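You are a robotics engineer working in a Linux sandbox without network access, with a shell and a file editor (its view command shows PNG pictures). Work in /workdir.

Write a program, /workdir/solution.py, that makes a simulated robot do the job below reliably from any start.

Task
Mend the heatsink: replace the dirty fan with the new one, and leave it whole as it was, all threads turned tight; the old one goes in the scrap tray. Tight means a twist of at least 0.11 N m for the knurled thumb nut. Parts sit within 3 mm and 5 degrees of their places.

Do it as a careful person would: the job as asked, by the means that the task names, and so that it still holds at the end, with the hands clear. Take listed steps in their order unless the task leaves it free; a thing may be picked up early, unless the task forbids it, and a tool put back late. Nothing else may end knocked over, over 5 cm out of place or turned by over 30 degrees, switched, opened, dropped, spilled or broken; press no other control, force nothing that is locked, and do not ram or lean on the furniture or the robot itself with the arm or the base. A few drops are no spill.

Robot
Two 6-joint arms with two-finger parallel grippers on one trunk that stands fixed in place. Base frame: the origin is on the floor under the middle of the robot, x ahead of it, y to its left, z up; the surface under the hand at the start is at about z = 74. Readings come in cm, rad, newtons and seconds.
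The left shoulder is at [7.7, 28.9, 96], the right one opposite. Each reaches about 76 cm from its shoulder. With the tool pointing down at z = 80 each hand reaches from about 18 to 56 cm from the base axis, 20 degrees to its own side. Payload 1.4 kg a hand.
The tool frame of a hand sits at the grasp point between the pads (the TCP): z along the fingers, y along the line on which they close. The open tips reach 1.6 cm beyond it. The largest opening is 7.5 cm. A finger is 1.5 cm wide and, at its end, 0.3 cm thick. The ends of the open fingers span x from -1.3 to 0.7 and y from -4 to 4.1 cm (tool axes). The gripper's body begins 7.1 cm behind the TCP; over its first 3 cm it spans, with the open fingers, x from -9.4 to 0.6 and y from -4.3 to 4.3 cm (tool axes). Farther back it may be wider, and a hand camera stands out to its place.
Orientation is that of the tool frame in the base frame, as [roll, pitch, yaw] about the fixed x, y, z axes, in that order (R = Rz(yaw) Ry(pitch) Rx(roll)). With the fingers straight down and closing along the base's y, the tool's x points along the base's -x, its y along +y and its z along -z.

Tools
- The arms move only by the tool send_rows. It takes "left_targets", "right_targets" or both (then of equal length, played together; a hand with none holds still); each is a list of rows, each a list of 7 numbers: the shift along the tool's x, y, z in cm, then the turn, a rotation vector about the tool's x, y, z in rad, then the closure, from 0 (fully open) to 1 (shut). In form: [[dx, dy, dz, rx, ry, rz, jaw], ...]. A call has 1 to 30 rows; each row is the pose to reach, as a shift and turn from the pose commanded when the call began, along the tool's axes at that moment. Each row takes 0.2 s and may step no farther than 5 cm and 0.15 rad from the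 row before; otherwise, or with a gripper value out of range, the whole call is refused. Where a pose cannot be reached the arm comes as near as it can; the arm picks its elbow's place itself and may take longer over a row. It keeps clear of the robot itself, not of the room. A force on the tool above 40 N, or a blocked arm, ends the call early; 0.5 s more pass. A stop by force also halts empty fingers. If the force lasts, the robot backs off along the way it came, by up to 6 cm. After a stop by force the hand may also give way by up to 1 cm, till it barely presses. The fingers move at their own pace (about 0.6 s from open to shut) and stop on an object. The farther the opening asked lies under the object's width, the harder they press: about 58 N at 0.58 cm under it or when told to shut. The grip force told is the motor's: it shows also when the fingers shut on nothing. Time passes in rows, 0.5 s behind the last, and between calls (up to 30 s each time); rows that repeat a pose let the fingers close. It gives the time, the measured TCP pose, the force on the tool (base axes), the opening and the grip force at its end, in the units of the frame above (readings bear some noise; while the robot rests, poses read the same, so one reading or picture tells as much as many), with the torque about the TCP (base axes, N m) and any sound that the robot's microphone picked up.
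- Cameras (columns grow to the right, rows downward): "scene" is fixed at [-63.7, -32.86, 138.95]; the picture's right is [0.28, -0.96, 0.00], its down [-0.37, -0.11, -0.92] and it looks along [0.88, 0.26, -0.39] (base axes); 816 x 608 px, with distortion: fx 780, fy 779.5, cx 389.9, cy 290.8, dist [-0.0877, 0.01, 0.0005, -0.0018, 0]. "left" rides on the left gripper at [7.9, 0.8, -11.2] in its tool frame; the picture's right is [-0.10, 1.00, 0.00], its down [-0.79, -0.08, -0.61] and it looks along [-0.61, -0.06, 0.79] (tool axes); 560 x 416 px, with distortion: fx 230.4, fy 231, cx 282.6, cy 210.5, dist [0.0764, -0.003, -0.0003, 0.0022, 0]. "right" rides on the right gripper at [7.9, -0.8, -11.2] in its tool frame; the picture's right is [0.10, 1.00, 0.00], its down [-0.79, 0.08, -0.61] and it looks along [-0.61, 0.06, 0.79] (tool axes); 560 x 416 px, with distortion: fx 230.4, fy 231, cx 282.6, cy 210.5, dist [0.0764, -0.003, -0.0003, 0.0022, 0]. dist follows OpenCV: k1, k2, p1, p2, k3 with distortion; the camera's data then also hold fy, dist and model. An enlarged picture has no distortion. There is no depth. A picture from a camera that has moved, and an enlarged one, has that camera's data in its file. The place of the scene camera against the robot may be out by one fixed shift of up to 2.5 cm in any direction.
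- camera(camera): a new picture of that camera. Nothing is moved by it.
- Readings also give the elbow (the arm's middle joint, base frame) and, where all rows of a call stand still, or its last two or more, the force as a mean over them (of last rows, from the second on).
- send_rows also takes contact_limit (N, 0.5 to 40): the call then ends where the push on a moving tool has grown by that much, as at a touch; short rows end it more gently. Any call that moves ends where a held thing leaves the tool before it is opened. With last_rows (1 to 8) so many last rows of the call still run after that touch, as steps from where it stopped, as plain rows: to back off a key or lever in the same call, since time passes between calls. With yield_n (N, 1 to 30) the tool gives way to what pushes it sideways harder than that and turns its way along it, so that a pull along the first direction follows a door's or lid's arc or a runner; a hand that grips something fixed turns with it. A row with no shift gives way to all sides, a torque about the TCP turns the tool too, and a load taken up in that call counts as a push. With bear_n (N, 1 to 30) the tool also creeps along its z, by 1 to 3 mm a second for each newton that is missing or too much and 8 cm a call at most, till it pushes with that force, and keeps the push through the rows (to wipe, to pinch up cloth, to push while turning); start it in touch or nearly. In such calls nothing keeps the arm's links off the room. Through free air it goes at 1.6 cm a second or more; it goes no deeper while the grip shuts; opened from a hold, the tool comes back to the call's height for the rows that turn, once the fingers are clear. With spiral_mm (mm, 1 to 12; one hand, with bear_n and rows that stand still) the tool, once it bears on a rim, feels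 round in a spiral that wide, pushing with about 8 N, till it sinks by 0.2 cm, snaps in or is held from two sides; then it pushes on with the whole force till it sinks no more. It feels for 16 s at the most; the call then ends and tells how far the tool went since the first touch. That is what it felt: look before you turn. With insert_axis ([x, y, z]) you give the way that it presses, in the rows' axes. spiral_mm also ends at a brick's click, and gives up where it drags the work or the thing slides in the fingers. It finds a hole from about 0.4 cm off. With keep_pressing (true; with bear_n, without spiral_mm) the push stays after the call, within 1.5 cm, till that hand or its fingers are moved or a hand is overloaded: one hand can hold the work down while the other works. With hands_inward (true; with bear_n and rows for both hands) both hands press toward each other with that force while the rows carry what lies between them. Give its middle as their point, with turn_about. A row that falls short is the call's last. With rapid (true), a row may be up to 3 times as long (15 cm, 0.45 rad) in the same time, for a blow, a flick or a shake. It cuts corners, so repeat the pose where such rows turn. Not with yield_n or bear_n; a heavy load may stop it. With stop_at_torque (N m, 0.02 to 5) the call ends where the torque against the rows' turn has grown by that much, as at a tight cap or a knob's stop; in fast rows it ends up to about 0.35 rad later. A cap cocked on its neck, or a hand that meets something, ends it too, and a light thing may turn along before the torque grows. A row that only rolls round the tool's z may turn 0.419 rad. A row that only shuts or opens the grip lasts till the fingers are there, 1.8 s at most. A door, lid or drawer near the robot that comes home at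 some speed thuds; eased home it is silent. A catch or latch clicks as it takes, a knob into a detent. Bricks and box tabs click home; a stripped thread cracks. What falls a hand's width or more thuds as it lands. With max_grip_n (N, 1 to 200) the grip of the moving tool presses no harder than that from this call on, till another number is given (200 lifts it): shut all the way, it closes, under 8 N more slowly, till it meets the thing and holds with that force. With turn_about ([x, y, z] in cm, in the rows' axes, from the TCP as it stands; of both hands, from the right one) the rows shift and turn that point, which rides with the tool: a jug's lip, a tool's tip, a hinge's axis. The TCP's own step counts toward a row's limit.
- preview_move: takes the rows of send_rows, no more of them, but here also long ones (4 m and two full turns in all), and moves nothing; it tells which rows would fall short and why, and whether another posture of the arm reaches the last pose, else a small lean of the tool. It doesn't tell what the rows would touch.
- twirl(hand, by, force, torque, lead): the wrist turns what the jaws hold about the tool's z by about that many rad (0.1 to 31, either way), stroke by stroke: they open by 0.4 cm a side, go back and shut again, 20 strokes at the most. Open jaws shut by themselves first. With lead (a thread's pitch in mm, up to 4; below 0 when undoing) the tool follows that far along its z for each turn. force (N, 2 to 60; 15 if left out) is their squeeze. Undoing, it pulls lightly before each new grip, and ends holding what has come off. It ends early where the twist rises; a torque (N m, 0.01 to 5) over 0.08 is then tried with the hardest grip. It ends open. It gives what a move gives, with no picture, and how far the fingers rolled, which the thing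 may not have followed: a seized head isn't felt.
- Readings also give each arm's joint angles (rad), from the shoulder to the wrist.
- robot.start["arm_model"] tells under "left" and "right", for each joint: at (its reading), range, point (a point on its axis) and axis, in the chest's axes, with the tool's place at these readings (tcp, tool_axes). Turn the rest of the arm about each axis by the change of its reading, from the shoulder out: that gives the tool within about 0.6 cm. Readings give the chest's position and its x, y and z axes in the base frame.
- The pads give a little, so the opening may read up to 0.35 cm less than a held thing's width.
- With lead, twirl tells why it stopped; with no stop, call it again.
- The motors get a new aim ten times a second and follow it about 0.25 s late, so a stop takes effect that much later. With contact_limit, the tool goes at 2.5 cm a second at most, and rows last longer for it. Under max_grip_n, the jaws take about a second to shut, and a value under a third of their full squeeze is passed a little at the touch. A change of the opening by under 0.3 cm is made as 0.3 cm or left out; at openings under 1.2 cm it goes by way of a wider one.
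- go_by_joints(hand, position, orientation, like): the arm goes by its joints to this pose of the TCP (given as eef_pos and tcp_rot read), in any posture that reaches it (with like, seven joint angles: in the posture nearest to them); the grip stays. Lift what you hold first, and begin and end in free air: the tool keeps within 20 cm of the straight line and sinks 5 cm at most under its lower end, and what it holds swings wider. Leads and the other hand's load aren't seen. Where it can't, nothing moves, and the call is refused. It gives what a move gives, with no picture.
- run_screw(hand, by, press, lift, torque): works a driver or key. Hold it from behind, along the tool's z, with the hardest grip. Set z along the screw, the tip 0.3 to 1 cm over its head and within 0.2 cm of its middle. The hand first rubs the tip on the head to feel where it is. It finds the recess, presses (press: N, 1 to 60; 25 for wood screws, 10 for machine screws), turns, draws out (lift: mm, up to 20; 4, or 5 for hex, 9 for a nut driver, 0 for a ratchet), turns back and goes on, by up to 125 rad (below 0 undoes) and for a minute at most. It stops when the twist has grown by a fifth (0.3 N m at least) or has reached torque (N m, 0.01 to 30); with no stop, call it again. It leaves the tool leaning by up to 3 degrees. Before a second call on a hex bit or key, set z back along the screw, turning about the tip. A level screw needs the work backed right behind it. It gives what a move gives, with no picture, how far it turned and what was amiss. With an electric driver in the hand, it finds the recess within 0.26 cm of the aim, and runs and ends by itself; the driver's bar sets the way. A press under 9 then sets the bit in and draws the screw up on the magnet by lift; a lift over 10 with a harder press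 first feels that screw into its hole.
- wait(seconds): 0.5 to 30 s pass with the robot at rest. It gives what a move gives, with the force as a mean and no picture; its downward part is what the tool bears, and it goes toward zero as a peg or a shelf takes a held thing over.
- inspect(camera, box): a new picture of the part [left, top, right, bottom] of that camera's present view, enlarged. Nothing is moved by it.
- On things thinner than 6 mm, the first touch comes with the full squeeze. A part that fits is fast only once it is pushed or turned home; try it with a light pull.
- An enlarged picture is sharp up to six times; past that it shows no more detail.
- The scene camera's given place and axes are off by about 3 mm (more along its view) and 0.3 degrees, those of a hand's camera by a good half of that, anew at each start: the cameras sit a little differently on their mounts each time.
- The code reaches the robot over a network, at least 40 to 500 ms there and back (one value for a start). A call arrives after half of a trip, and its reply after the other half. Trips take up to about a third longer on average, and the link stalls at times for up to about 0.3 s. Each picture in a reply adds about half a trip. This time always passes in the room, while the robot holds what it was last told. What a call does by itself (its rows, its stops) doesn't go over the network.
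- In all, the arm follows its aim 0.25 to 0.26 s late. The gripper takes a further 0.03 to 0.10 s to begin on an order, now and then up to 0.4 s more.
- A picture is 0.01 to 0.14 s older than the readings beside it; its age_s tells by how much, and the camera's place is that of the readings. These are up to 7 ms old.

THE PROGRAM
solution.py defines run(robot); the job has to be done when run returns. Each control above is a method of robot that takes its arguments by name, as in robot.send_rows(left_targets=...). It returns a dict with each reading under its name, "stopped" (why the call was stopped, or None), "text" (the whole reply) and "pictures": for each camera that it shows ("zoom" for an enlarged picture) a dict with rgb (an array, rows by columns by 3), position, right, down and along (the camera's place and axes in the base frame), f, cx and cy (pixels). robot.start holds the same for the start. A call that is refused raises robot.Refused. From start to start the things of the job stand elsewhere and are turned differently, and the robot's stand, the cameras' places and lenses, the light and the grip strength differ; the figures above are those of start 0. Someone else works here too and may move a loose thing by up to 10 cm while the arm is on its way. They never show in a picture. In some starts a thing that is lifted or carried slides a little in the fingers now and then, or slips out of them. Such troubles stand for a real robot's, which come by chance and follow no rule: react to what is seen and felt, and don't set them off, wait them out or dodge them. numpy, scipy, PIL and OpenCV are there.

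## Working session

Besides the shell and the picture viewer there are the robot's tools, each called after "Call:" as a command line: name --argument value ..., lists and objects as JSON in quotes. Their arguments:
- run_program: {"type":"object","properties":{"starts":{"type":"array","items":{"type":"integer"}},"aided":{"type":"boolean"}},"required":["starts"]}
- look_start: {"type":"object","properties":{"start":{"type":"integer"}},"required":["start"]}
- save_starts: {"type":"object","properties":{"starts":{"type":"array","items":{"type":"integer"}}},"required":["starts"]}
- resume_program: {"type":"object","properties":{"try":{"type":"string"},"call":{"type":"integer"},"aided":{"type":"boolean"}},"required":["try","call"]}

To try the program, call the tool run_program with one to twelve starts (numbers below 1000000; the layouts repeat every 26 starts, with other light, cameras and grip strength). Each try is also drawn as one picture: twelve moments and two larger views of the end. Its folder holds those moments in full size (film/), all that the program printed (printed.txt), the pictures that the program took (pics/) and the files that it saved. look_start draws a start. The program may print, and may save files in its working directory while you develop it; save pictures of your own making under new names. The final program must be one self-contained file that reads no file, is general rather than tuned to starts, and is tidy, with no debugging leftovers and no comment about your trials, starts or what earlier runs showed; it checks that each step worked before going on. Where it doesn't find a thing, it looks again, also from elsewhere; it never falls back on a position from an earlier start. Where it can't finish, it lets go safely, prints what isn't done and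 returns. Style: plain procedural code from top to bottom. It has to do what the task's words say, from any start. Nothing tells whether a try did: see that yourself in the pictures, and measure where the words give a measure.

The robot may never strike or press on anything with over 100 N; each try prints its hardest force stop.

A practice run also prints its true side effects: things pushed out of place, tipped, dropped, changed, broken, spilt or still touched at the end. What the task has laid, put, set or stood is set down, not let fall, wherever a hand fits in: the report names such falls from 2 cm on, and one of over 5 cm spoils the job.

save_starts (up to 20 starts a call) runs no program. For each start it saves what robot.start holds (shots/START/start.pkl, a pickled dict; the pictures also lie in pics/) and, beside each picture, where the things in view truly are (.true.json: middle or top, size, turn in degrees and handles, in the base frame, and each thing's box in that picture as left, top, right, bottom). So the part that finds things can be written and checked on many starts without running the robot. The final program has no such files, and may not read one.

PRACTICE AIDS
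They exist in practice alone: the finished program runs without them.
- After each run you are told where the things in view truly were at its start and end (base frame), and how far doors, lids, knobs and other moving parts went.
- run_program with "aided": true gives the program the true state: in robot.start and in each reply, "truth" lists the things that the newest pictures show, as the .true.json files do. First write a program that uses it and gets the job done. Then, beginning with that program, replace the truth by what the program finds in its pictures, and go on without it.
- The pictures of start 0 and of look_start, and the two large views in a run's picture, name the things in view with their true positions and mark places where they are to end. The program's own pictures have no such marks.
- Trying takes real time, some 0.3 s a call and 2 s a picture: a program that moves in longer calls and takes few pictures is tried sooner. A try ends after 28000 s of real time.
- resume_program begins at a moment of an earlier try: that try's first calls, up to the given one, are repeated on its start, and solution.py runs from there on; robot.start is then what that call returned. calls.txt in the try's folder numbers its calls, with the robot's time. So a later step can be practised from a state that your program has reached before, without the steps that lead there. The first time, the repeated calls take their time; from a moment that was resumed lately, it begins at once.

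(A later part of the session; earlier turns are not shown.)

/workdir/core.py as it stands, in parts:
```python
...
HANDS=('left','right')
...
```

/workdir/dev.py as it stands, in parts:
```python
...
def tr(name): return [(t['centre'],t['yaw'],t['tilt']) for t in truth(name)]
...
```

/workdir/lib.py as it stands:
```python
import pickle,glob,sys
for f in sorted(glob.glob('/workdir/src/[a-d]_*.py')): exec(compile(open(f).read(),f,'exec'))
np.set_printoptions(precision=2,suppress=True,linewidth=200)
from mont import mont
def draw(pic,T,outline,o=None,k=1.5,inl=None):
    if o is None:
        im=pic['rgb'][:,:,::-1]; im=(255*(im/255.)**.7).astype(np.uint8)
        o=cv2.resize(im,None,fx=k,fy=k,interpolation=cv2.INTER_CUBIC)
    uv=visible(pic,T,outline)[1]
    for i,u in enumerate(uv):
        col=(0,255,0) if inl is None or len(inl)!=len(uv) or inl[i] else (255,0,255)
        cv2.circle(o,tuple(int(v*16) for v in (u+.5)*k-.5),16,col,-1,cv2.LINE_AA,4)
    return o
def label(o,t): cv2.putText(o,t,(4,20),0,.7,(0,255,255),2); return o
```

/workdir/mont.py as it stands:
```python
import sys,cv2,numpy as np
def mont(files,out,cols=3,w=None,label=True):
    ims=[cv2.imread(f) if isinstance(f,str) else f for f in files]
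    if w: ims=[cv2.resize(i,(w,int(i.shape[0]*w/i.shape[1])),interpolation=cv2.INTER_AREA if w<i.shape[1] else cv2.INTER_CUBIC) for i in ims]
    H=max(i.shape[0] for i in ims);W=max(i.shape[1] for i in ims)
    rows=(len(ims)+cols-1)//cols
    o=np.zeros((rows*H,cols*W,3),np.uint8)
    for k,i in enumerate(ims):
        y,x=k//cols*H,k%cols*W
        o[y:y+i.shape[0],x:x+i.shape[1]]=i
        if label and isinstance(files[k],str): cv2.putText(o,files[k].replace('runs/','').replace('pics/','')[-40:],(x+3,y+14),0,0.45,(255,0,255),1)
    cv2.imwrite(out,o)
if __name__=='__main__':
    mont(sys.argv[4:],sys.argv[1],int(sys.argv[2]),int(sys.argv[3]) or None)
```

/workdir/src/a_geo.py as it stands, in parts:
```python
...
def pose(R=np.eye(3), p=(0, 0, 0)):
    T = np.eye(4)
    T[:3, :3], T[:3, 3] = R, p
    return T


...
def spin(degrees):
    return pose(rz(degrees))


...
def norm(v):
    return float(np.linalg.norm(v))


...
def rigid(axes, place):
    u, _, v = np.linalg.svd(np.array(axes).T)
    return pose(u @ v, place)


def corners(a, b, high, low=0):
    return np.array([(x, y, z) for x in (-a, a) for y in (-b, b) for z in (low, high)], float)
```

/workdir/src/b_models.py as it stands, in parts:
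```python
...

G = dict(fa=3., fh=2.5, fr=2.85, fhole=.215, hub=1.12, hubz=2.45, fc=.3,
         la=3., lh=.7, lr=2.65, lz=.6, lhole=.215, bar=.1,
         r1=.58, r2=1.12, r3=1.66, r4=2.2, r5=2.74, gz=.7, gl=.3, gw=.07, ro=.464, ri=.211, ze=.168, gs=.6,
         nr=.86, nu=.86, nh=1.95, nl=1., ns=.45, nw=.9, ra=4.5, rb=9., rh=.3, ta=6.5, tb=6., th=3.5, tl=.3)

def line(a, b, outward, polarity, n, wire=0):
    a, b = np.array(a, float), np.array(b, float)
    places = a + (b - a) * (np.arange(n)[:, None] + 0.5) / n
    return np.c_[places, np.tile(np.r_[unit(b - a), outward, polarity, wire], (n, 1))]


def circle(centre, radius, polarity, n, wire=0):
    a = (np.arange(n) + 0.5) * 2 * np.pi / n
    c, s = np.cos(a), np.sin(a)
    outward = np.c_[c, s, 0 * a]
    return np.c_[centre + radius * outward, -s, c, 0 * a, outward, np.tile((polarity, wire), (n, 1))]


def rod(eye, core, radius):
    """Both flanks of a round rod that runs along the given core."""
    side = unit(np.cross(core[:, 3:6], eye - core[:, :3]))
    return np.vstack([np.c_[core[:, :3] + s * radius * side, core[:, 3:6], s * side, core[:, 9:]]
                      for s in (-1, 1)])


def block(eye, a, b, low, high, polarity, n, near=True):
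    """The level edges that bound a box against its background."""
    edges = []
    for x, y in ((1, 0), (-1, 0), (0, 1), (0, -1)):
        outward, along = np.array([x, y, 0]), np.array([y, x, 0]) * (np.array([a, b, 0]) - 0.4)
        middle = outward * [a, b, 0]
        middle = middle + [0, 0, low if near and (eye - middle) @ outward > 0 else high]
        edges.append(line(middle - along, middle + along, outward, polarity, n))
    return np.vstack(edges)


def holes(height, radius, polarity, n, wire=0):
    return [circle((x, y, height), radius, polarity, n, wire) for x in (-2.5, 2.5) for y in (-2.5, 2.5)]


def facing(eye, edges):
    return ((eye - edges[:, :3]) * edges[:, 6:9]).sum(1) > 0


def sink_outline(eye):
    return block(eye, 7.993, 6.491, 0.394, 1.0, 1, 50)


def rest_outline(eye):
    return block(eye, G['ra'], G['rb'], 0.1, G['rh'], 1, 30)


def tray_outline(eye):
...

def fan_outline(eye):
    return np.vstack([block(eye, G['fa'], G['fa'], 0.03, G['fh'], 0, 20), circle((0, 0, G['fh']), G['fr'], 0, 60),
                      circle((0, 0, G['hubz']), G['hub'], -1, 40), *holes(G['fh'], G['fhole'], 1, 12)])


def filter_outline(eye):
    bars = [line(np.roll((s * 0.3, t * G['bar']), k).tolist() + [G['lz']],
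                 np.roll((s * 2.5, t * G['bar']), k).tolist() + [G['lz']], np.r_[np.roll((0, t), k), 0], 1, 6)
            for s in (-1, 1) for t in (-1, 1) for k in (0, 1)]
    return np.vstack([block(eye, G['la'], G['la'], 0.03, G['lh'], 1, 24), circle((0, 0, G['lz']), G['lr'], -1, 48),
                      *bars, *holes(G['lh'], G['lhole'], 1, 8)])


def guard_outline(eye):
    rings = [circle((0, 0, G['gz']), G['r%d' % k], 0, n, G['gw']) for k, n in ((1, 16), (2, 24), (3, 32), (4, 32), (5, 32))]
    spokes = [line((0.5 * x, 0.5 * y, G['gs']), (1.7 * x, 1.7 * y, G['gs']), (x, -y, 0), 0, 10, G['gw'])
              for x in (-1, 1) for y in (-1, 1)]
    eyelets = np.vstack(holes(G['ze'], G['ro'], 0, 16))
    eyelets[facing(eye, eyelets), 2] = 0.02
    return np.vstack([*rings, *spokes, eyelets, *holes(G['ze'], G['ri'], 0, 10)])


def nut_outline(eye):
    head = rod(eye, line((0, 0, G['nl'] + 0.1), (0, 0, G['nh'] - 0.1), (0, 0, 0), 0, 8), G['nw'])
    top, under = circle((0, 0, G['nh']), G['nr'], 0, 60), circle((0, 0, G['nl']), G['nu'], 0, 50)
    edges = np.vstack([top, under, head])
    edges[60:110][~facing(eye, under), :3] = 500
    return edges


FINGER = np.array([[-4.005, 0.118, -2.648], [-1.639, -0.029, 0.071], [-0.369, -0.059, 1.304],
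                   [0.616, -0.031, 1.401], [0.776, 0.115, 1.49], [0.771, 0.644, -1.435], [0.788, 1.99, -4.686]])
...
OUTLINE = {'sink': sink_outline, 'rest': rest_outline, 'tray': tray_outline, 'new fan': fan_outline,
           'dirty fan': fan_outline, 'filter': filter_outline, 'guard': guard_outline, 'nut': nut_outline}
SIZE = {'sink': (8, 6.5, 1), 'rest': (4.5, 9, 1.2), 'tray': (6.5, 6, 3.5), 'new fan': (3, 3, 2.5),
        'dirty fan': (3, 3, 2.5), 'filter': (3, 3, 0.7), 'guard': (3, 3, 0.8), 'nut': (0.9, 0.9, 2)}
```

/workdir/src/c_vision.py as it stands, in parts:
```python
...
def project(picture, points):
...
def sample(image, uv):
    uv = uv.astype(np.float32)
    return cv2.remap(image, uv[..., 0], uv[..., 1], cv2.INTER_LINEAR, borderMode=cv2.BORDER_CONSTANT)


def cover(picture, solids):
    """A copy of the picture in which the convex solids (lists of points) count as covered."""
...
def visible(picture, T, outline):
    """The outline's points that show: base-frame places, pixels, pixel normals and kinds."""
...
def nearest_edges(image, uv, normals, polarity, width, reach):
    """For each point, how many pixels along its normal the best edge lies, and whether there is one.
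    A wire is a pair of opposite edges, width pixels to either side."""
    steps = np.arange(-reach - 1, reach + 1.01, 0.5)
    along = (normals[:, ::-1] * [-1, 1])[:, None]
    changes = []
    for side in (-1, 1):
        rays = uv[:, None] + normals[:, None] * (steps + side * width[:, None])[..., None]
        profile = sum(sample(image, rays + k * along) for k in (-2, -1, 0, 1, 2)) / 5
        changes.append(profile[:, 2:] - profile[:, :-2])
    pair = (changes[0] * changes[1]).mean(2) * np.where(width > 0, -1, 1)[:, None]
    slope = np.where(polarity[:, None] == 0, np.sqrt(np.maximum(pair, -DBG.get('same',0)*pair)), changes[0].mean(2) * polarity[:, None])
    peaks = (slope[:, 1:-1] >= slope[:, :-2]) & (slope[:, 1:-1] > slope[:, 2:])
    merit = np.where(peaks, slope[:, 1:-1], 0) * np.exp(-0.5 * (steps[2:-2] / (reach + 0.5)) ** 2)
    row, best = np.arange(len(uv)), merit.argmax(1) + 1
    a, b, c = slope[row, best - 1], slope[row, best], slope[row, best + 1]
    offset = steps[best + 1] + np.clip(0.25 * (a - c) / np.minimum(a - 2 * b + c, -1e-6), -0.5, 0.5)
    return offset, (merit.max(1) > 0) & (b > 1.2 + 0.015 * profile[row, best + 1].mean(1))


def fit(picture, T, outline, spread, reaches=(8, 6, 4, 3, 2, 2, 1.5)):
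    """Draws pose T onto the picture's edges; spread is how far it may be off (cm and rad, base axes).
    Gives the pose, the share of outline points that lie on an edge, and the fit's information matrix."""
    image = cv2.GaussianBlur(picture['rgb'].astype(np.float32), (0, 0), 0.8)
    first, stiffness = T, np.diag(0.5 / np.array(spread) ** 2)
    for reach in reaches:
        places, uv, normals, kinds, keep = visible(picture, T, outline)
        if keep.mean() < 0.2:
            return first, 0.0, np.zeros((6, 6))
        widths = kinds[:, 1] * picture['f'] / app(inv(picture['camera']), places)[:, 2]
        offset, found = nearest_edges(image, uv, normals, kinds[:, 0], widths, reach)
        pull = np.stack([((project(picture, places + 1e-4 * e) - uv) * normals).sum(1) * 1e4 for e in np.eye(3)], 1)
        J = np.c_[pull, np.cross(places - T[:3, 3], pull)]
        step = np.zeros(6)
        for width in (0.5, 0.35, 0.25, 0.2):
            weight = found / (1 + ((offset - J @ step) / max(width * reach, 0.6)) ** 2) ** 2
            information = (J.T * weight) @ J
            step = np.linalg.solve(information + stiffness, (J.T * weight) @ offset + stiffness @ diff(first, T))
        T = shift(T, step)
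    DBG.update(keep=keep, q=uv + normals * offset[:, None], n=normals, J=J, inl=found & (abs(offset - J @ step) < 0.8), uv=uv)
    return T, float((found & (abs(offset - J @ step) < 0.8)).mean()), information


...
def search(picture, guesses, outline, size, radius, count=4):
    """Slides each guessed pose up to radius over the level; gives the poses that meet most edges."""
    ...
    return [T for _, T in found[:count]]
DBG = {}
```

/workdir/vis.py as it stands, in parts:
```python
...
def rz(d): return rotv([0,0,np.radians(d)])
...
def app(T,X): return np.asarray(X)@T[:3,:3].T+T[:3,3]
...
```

View /workdir/m1.png

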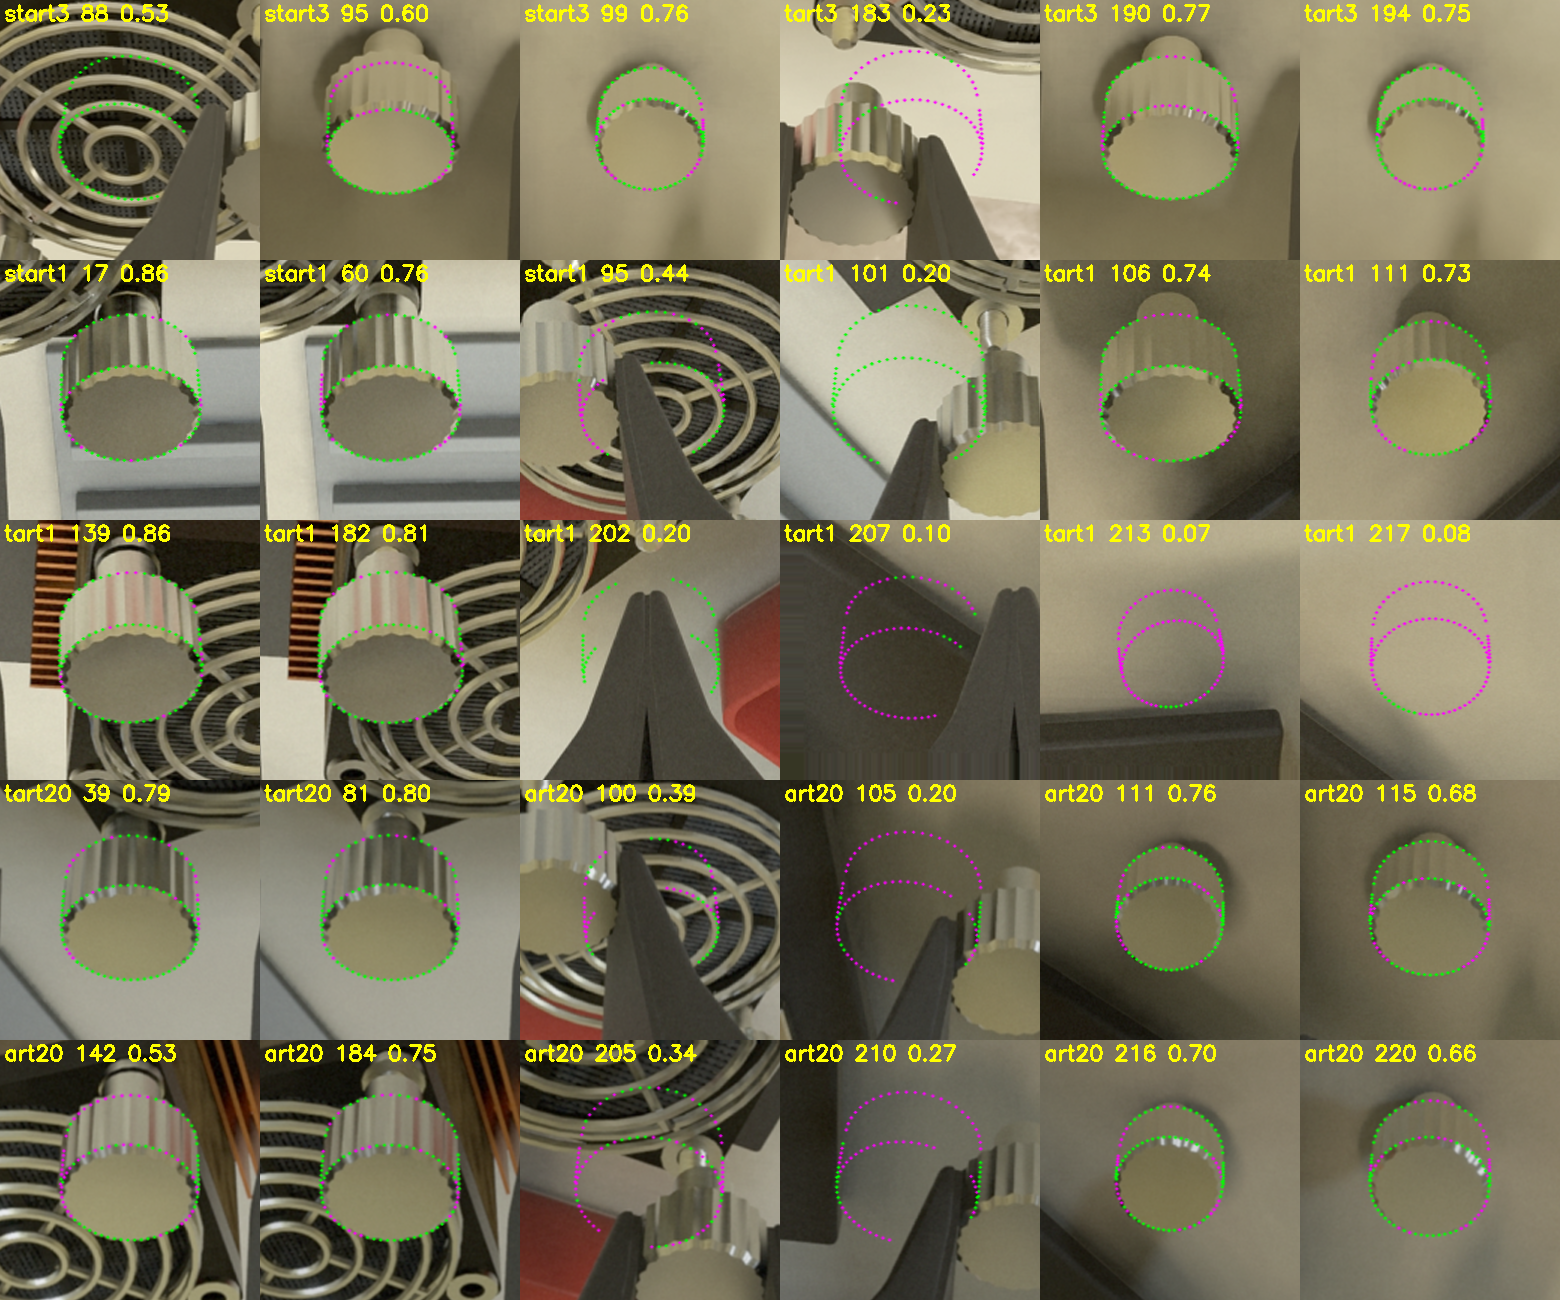

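```bash
cd /workdir; python3 - <<'E'
s=open('src/b_models.py').read()
a=s.index('G = dict('); b=s.index('def line(')
s=s[:a]+"G = dict(ra=4.5, rb=9., rh=.3, ta=6.5, tb=6., th=3.5, tl=.3, hub=1.125, hubz=2.467)\n\n\n"+s[b:]
a=s.index('def fan_outline'); b=s.index('FINGER =')
s=s[:a]+'''def fan_outline(eye):
    return np.vstack([block(eye, 3, 3, 0.03, 2.54, 0, 20), circle((0, 0, 2.54), 2.84, 0, 60),
                      circle((0, 0, G['hubz']), G['hub'], -1, 24), *holes(2.54, 0.225, 1, 12)])


def filter_outline(eye):
    bars = [line(rz(a) @ (0.3, 0.1 * s, 0.65), rz(a) @ (2.5, 0.1 * s, 0.65), rz(a) @ (0, s, 0), 1, 6)
            for a in (0, 90, 180, 270) for s in (-1, 1)]
    return np.vstack([block(eye, 3, 3, 0.03, 0.74, 1, 24), circle((0, 0, 0.65), 2.683, -1, 48),
                      *bars, *holes(0.74, 0.225, 1, 8)])


def guard_outline(eye):
    rings = [circle((0, 0, 0.735), radius, 0, n, 0.077)
             for radius, n in ((0.597, 16), (1.147, 24), (1.697, 32), (2.247, 32), (2.738, 32))]
    spokes = [line((0.5 * x, 0.5 * y, 0.59), (1.7 * x, 1.7 * y, 0.59), (x, -y, 0), 0, 12, 0.077)
              for x in (-1, 1) for y in (-1, 1)]
    eyelets = np.vstack(holes(0.168, 0.46, 0, 16))
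    eyelets[facing(eye, eyelets), 2] = 0.02
    return np.vstack([*rings, *spokes, eyelets, *holes(0.168, 0.227, 0, 10)])


def nut_outline(eye):
    under = circle((0, 0, 1.033), 0.884, 0, 50)
    flanks = rod(eye, line((0, 0, 1.1), (0, 0, 1.85), (0, 0, 0), 0, 8), 0.897)
    return np.vstack([circle((0, 0, 1.95), 0.879, 0, 60), under[facing(eye, under)], flanks])


'''+s[b:]
s=s.replace('''def sink_outline(eye):
    return block(eye, 7.993, 6.491, 0.394, 1.0, 1, 50)
''','''def sink_outline(eye):
    """The edges of the base plate that the fins, the pipes and the stack leave in view."""
    edges = block(eye, 7.993, 6.491, 0.394, 1.0, 1, 50)
    for a, b, high in ((4.2, 4.0, 6.0), (6.0, 2.8, 4.5), (3.5, 3.5, 11.3)):
        near, far = ((np.array(c) - edges[:, :3]) / (eye - edges[:, :3] + 1e-9) for c in ((-a, -b, 1), (a, b, high)))
        edges = edges[np.maximum(near, far).min(1) < np.maximum(np.minimum(near, far).max(1), 0)]
    return edges
''')
s=s.replace("def block(eye, a, b, low, high, polarity, n, near=True):","def block(eye, a, b, low, high, polarity, n):").replace("low if near and (eye","low if (eye")
s+='''TURNS = {'sink': 180, 'rest': 180, 'tray': 180, 'new fan': 90, 'dirty fan': 90, 'filter': 90, 'guard': 90, 'nut': 1}
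# Where a thing shows its colour (half sides and height), and the bounds of its blue-to-red ratio.
TINT = {'sink': (7.3, 5.8, 1, 0.55, 1.7), 'rest': (3.5, 6, 0.3, 0.8, 1.7), 'tray': (3, 3, 1.5, 0, 0.45),
        'new fan': (2.2, 2.2, 2.5, 1.5, 99), 'dirty fan': (2.2, 2.2, 2.5, 0, 1.1)}
'''
open('src/b_models.py','w').write(s)
s=open('src/c_vision.py').read()
s=s.replace("-DBG.get('same',0)*pair","-0.3 * pair")
s=s.replace("if keep.mean() < 0.2:","if len(uv) < 30:")
s=s.replace("DBG = {}\n","")
s+='''

def has_tint(picture, T, kind):
    if kind not in TINT:
        return True
    a, b, z, low, high = TINT[kind]
    uv = project(picture, app(T, corners(a, b, z, z)))[None]
    colours = sample(cv2.blur(picture['rgb'], (3, 3)), uv)[0][sample(picture['free'], uv)[0] > 0.99] + 3.0
    return len(colours) > 0 and low < np.median(colours[:, 2] / colours[:, 0]) < high


def detect(picture, kind, guesses, radius, spread, count=4):
    """The best fit of a thing within radius of the guessed poses: pose, share and information."""
    outline, best = OUTLINE[kind], (guesses[0], 0.0, None)
    scale = picture['f'] * max(SIZE[kind][:2]) / norm(picture['camera'][:3, 3] - guesses[0][:3, 3])
    reaches = [max(r * np.clip(scale / 140, 0.5, 1.6), 2) for r in (10, 8, 6, 4, 3, 2, 1)] + [1.5]
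    for T in search(picture, guesses, outline, SIZE[kind], radius, count):
        result = fit(picture, T, outline, spread, reaches)
        if result[1] > best[1] and visible(picture, result[0], outline)[4].mean() > 0.45 and has_tint(picture, result[0], kind):
            best = result
    return best


def turned(T, kind, span=None):
    """Pose T at turns about its axis: all that look different, or those within span degrees."""
    step = 4 if kind == 'guard' else 6
    if span is None:
        return [T @ spin(a) for a in np.arange(0, TURNS[kind], step)]
    return [T @ spin(a) for a in step * np.arange(-(span // step), span // step + 1) if abs(a) < TURNS[kind]]
DBG = {}
'''
open('src/c_vision.py','w').write(s)
E
cat > det1.py <<'E'
from lib import *
import json,time
def fingermask(T,w):
    out=[]
    for s in (-1,1):
        for P in ([(-4.1,0,-2.65),(-1.75,-.12,.1),(-.45,-.14,1.4),(.85,-.1,1.55),(.85,.25,1.55),(.85,.75,-1.4),(-4.1,.9,-2.65)],[(.85,.75,-1.4),(.85,2.1,-4.7),(.85,0,-1.4),(-4.1,0,-2.65),(-6.3,0,-4.7),(-9.4,0,-7.1),(-9.4,3,-7.1),(.85,2.6,-7.1)]):
            out.append(app(T,(np.array(P)+[0,w/2,0])*[1,s,1]))
    return out
N={'sink':'copper heatsink','rest':'ribbed parts rest','tray':'scrap tray','new fan':'new fan'}
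ims=[]
for s in range(int(sys.argv[1]),int(sys.argv[2])):
    r=pickle.load(open(f'shots/{s}/start.pkl','rb')); tr={}
    for c in ('left','right','scene'):
        J=json.load(open(f'shots/{s}/pics/000_{c}.true.json'))
        for t in (J if isinstance(J,list) else J['things']):
            if 'centre' in t: tr[t['name']]=t
    out=f'{s} '
    for h in HANDS:
        p=dict(r['pictures'][h]); p['camera']=rigid([p['right'],p['down'],p['along']],p['position'])
        p=cover(p,fingermask(pose(Rotation.from_euler('xyz',r[h+'_tcp_rot']).as_matrix(),r[h+'_eef_pos']),7.5)); o=None
        for k in N:
            t0=time.time()
            T,fr,_=max((detect(p,k,turned(pose(p=(42,0,74+dz)),k),32,(2,2,2,.06,.06,.2)) for dz in ((-2,2) if k!='new fan' else (0,))),key=lambda x:x[1])
            e=norm(T[:2,3]-tr[N[k]]['centre'][:2]) if N[k] in tr else -1
            out+=f"| {k[:4]} {fr:.2f} {e:4.1f} "
            if fr>0: o=draw(p,T,OUTLINE[k],o,1.12)
        out+='   '
        if o is not None: ims.append(o)
    print(out)
mont(ims[:6],'m1.png',3)
E
time python3 det1.py 0 14
```

```text
0 | sink 1.00  1.7 | rest 0.97  1.7 | tray 0.98  1.4 | new  0.81  2.1    | sink 1.00  1.8 | rest 1.00  1.5 | tray 0.91  1.4 | new  0.84  1.8    
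1 | sink 1.00  2.4 | rest 0.95 17.5 | tray 1.00  2.5 | new  0.87  2.0    | sink 1.00  1.1 | rest 0.99  1.0 | tray 0.00 30.1 | new  0.92  1.5    
2 | sink 1.00  0.6 | rest 0.97  0.4 | tray 0.98  1.2 | new  0.88  0.5    | sink 1.00  2.9 | rest 0.97  2.6 | tray 0.90 23.0 | new  0.91  1.8    
3 | sink 1.00  0.6 | rest 0.97  1.1 | tray 1.00  1.1 | new  0.80  0.3    | sink 1.00  1.1 | rest 1.00  1.2 | tray 0.82 19.2 | new  0.86  0.6    
4 | sink 1.00  2.2 | rest 0.97  1.9 | tray 0.89  2.6 | new  0.90  1.9    | sink 1.00  0.8 | rest 1.00  0.6 | tray 0.00 18.7 | new  0.83  0.8    
5 | sink 1.00  1.3 | rest 0.97  0.9 | tray 1.00  1.7 | new  0.90  1.4    | sink 1.00  1.1 | rest 1.00  0.9 | tray 0.80 19.6 | new  0.91  1.4    
6 | sink 1.00  0.7 | rest 0.97  1.1 | tray 1.00  0.8 | new  0.84  0.6    | sink 1.00  2.8 | rest 1.00  1.7 | tray 0.95  3.5 | new  0.80  2.8    
7 | sink 1.00  2.1 | rest 0.67 19.1 | tray 0.99  1.3 | new  0.00 25.5    | sink 1.00  1.1 | rest 0.80 21.3 | tray 0.00 15.2 | new  0.80  0.8    
8 | sink 1.00  0.8 | rest 0.97  0.5 | tray 0.97  0.3 | new  0.83  1.4    | sink 1.00  1.0 | rest 1.00  0.6 | tray 0.93  3.1 | new  0.88  0.4    
9 | sink 1.00  0.6 | rest 0.97  1.0 | tray 1.00  1.1 | new  0.80  0.9    | sink 1.00  2.1 | rest 0.99  2.0 | tray 0.87 17.9 | new  0.77  1.7    
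10 | sink 1.00  1.0 | rest 0.98  0.8 | tray 0.98  0.7 | new  0.86  1.1    | sink 1.00  3.6 | rest 1.00  3.7 | tray 0.00 25.1 | new  0.88  3.3    
11 | sink 1.00  2.5 | rest 0.97  3.0 | tray 1.00  2.1 | new  0.91  2.6    | sink 1.00  0.4 | rest 1.00  0.6 | tray 0.00 18.7 | new  0.84  0.3    
12 | sink 1.00  2.9 | rest 0.97  3.9 | tray 0.96  2.4 | new  0.73  3.5    | sink 1.00  0.9 | rest 1.00  0.3 | tray 0.00 15.2 | new  0.88  0.9    
13 | sink 1.00  1.4 | rest 0.97  1.9 | tray 1.00  1.0 | new  0.83  1.3    | sink 1.00  1.3 | rest 1.00  0.9 | tray 0.00 16.1 | new  0.92  0.5    
real	0m54.537s
user	0m53.956s
sys	0m0.540s
```

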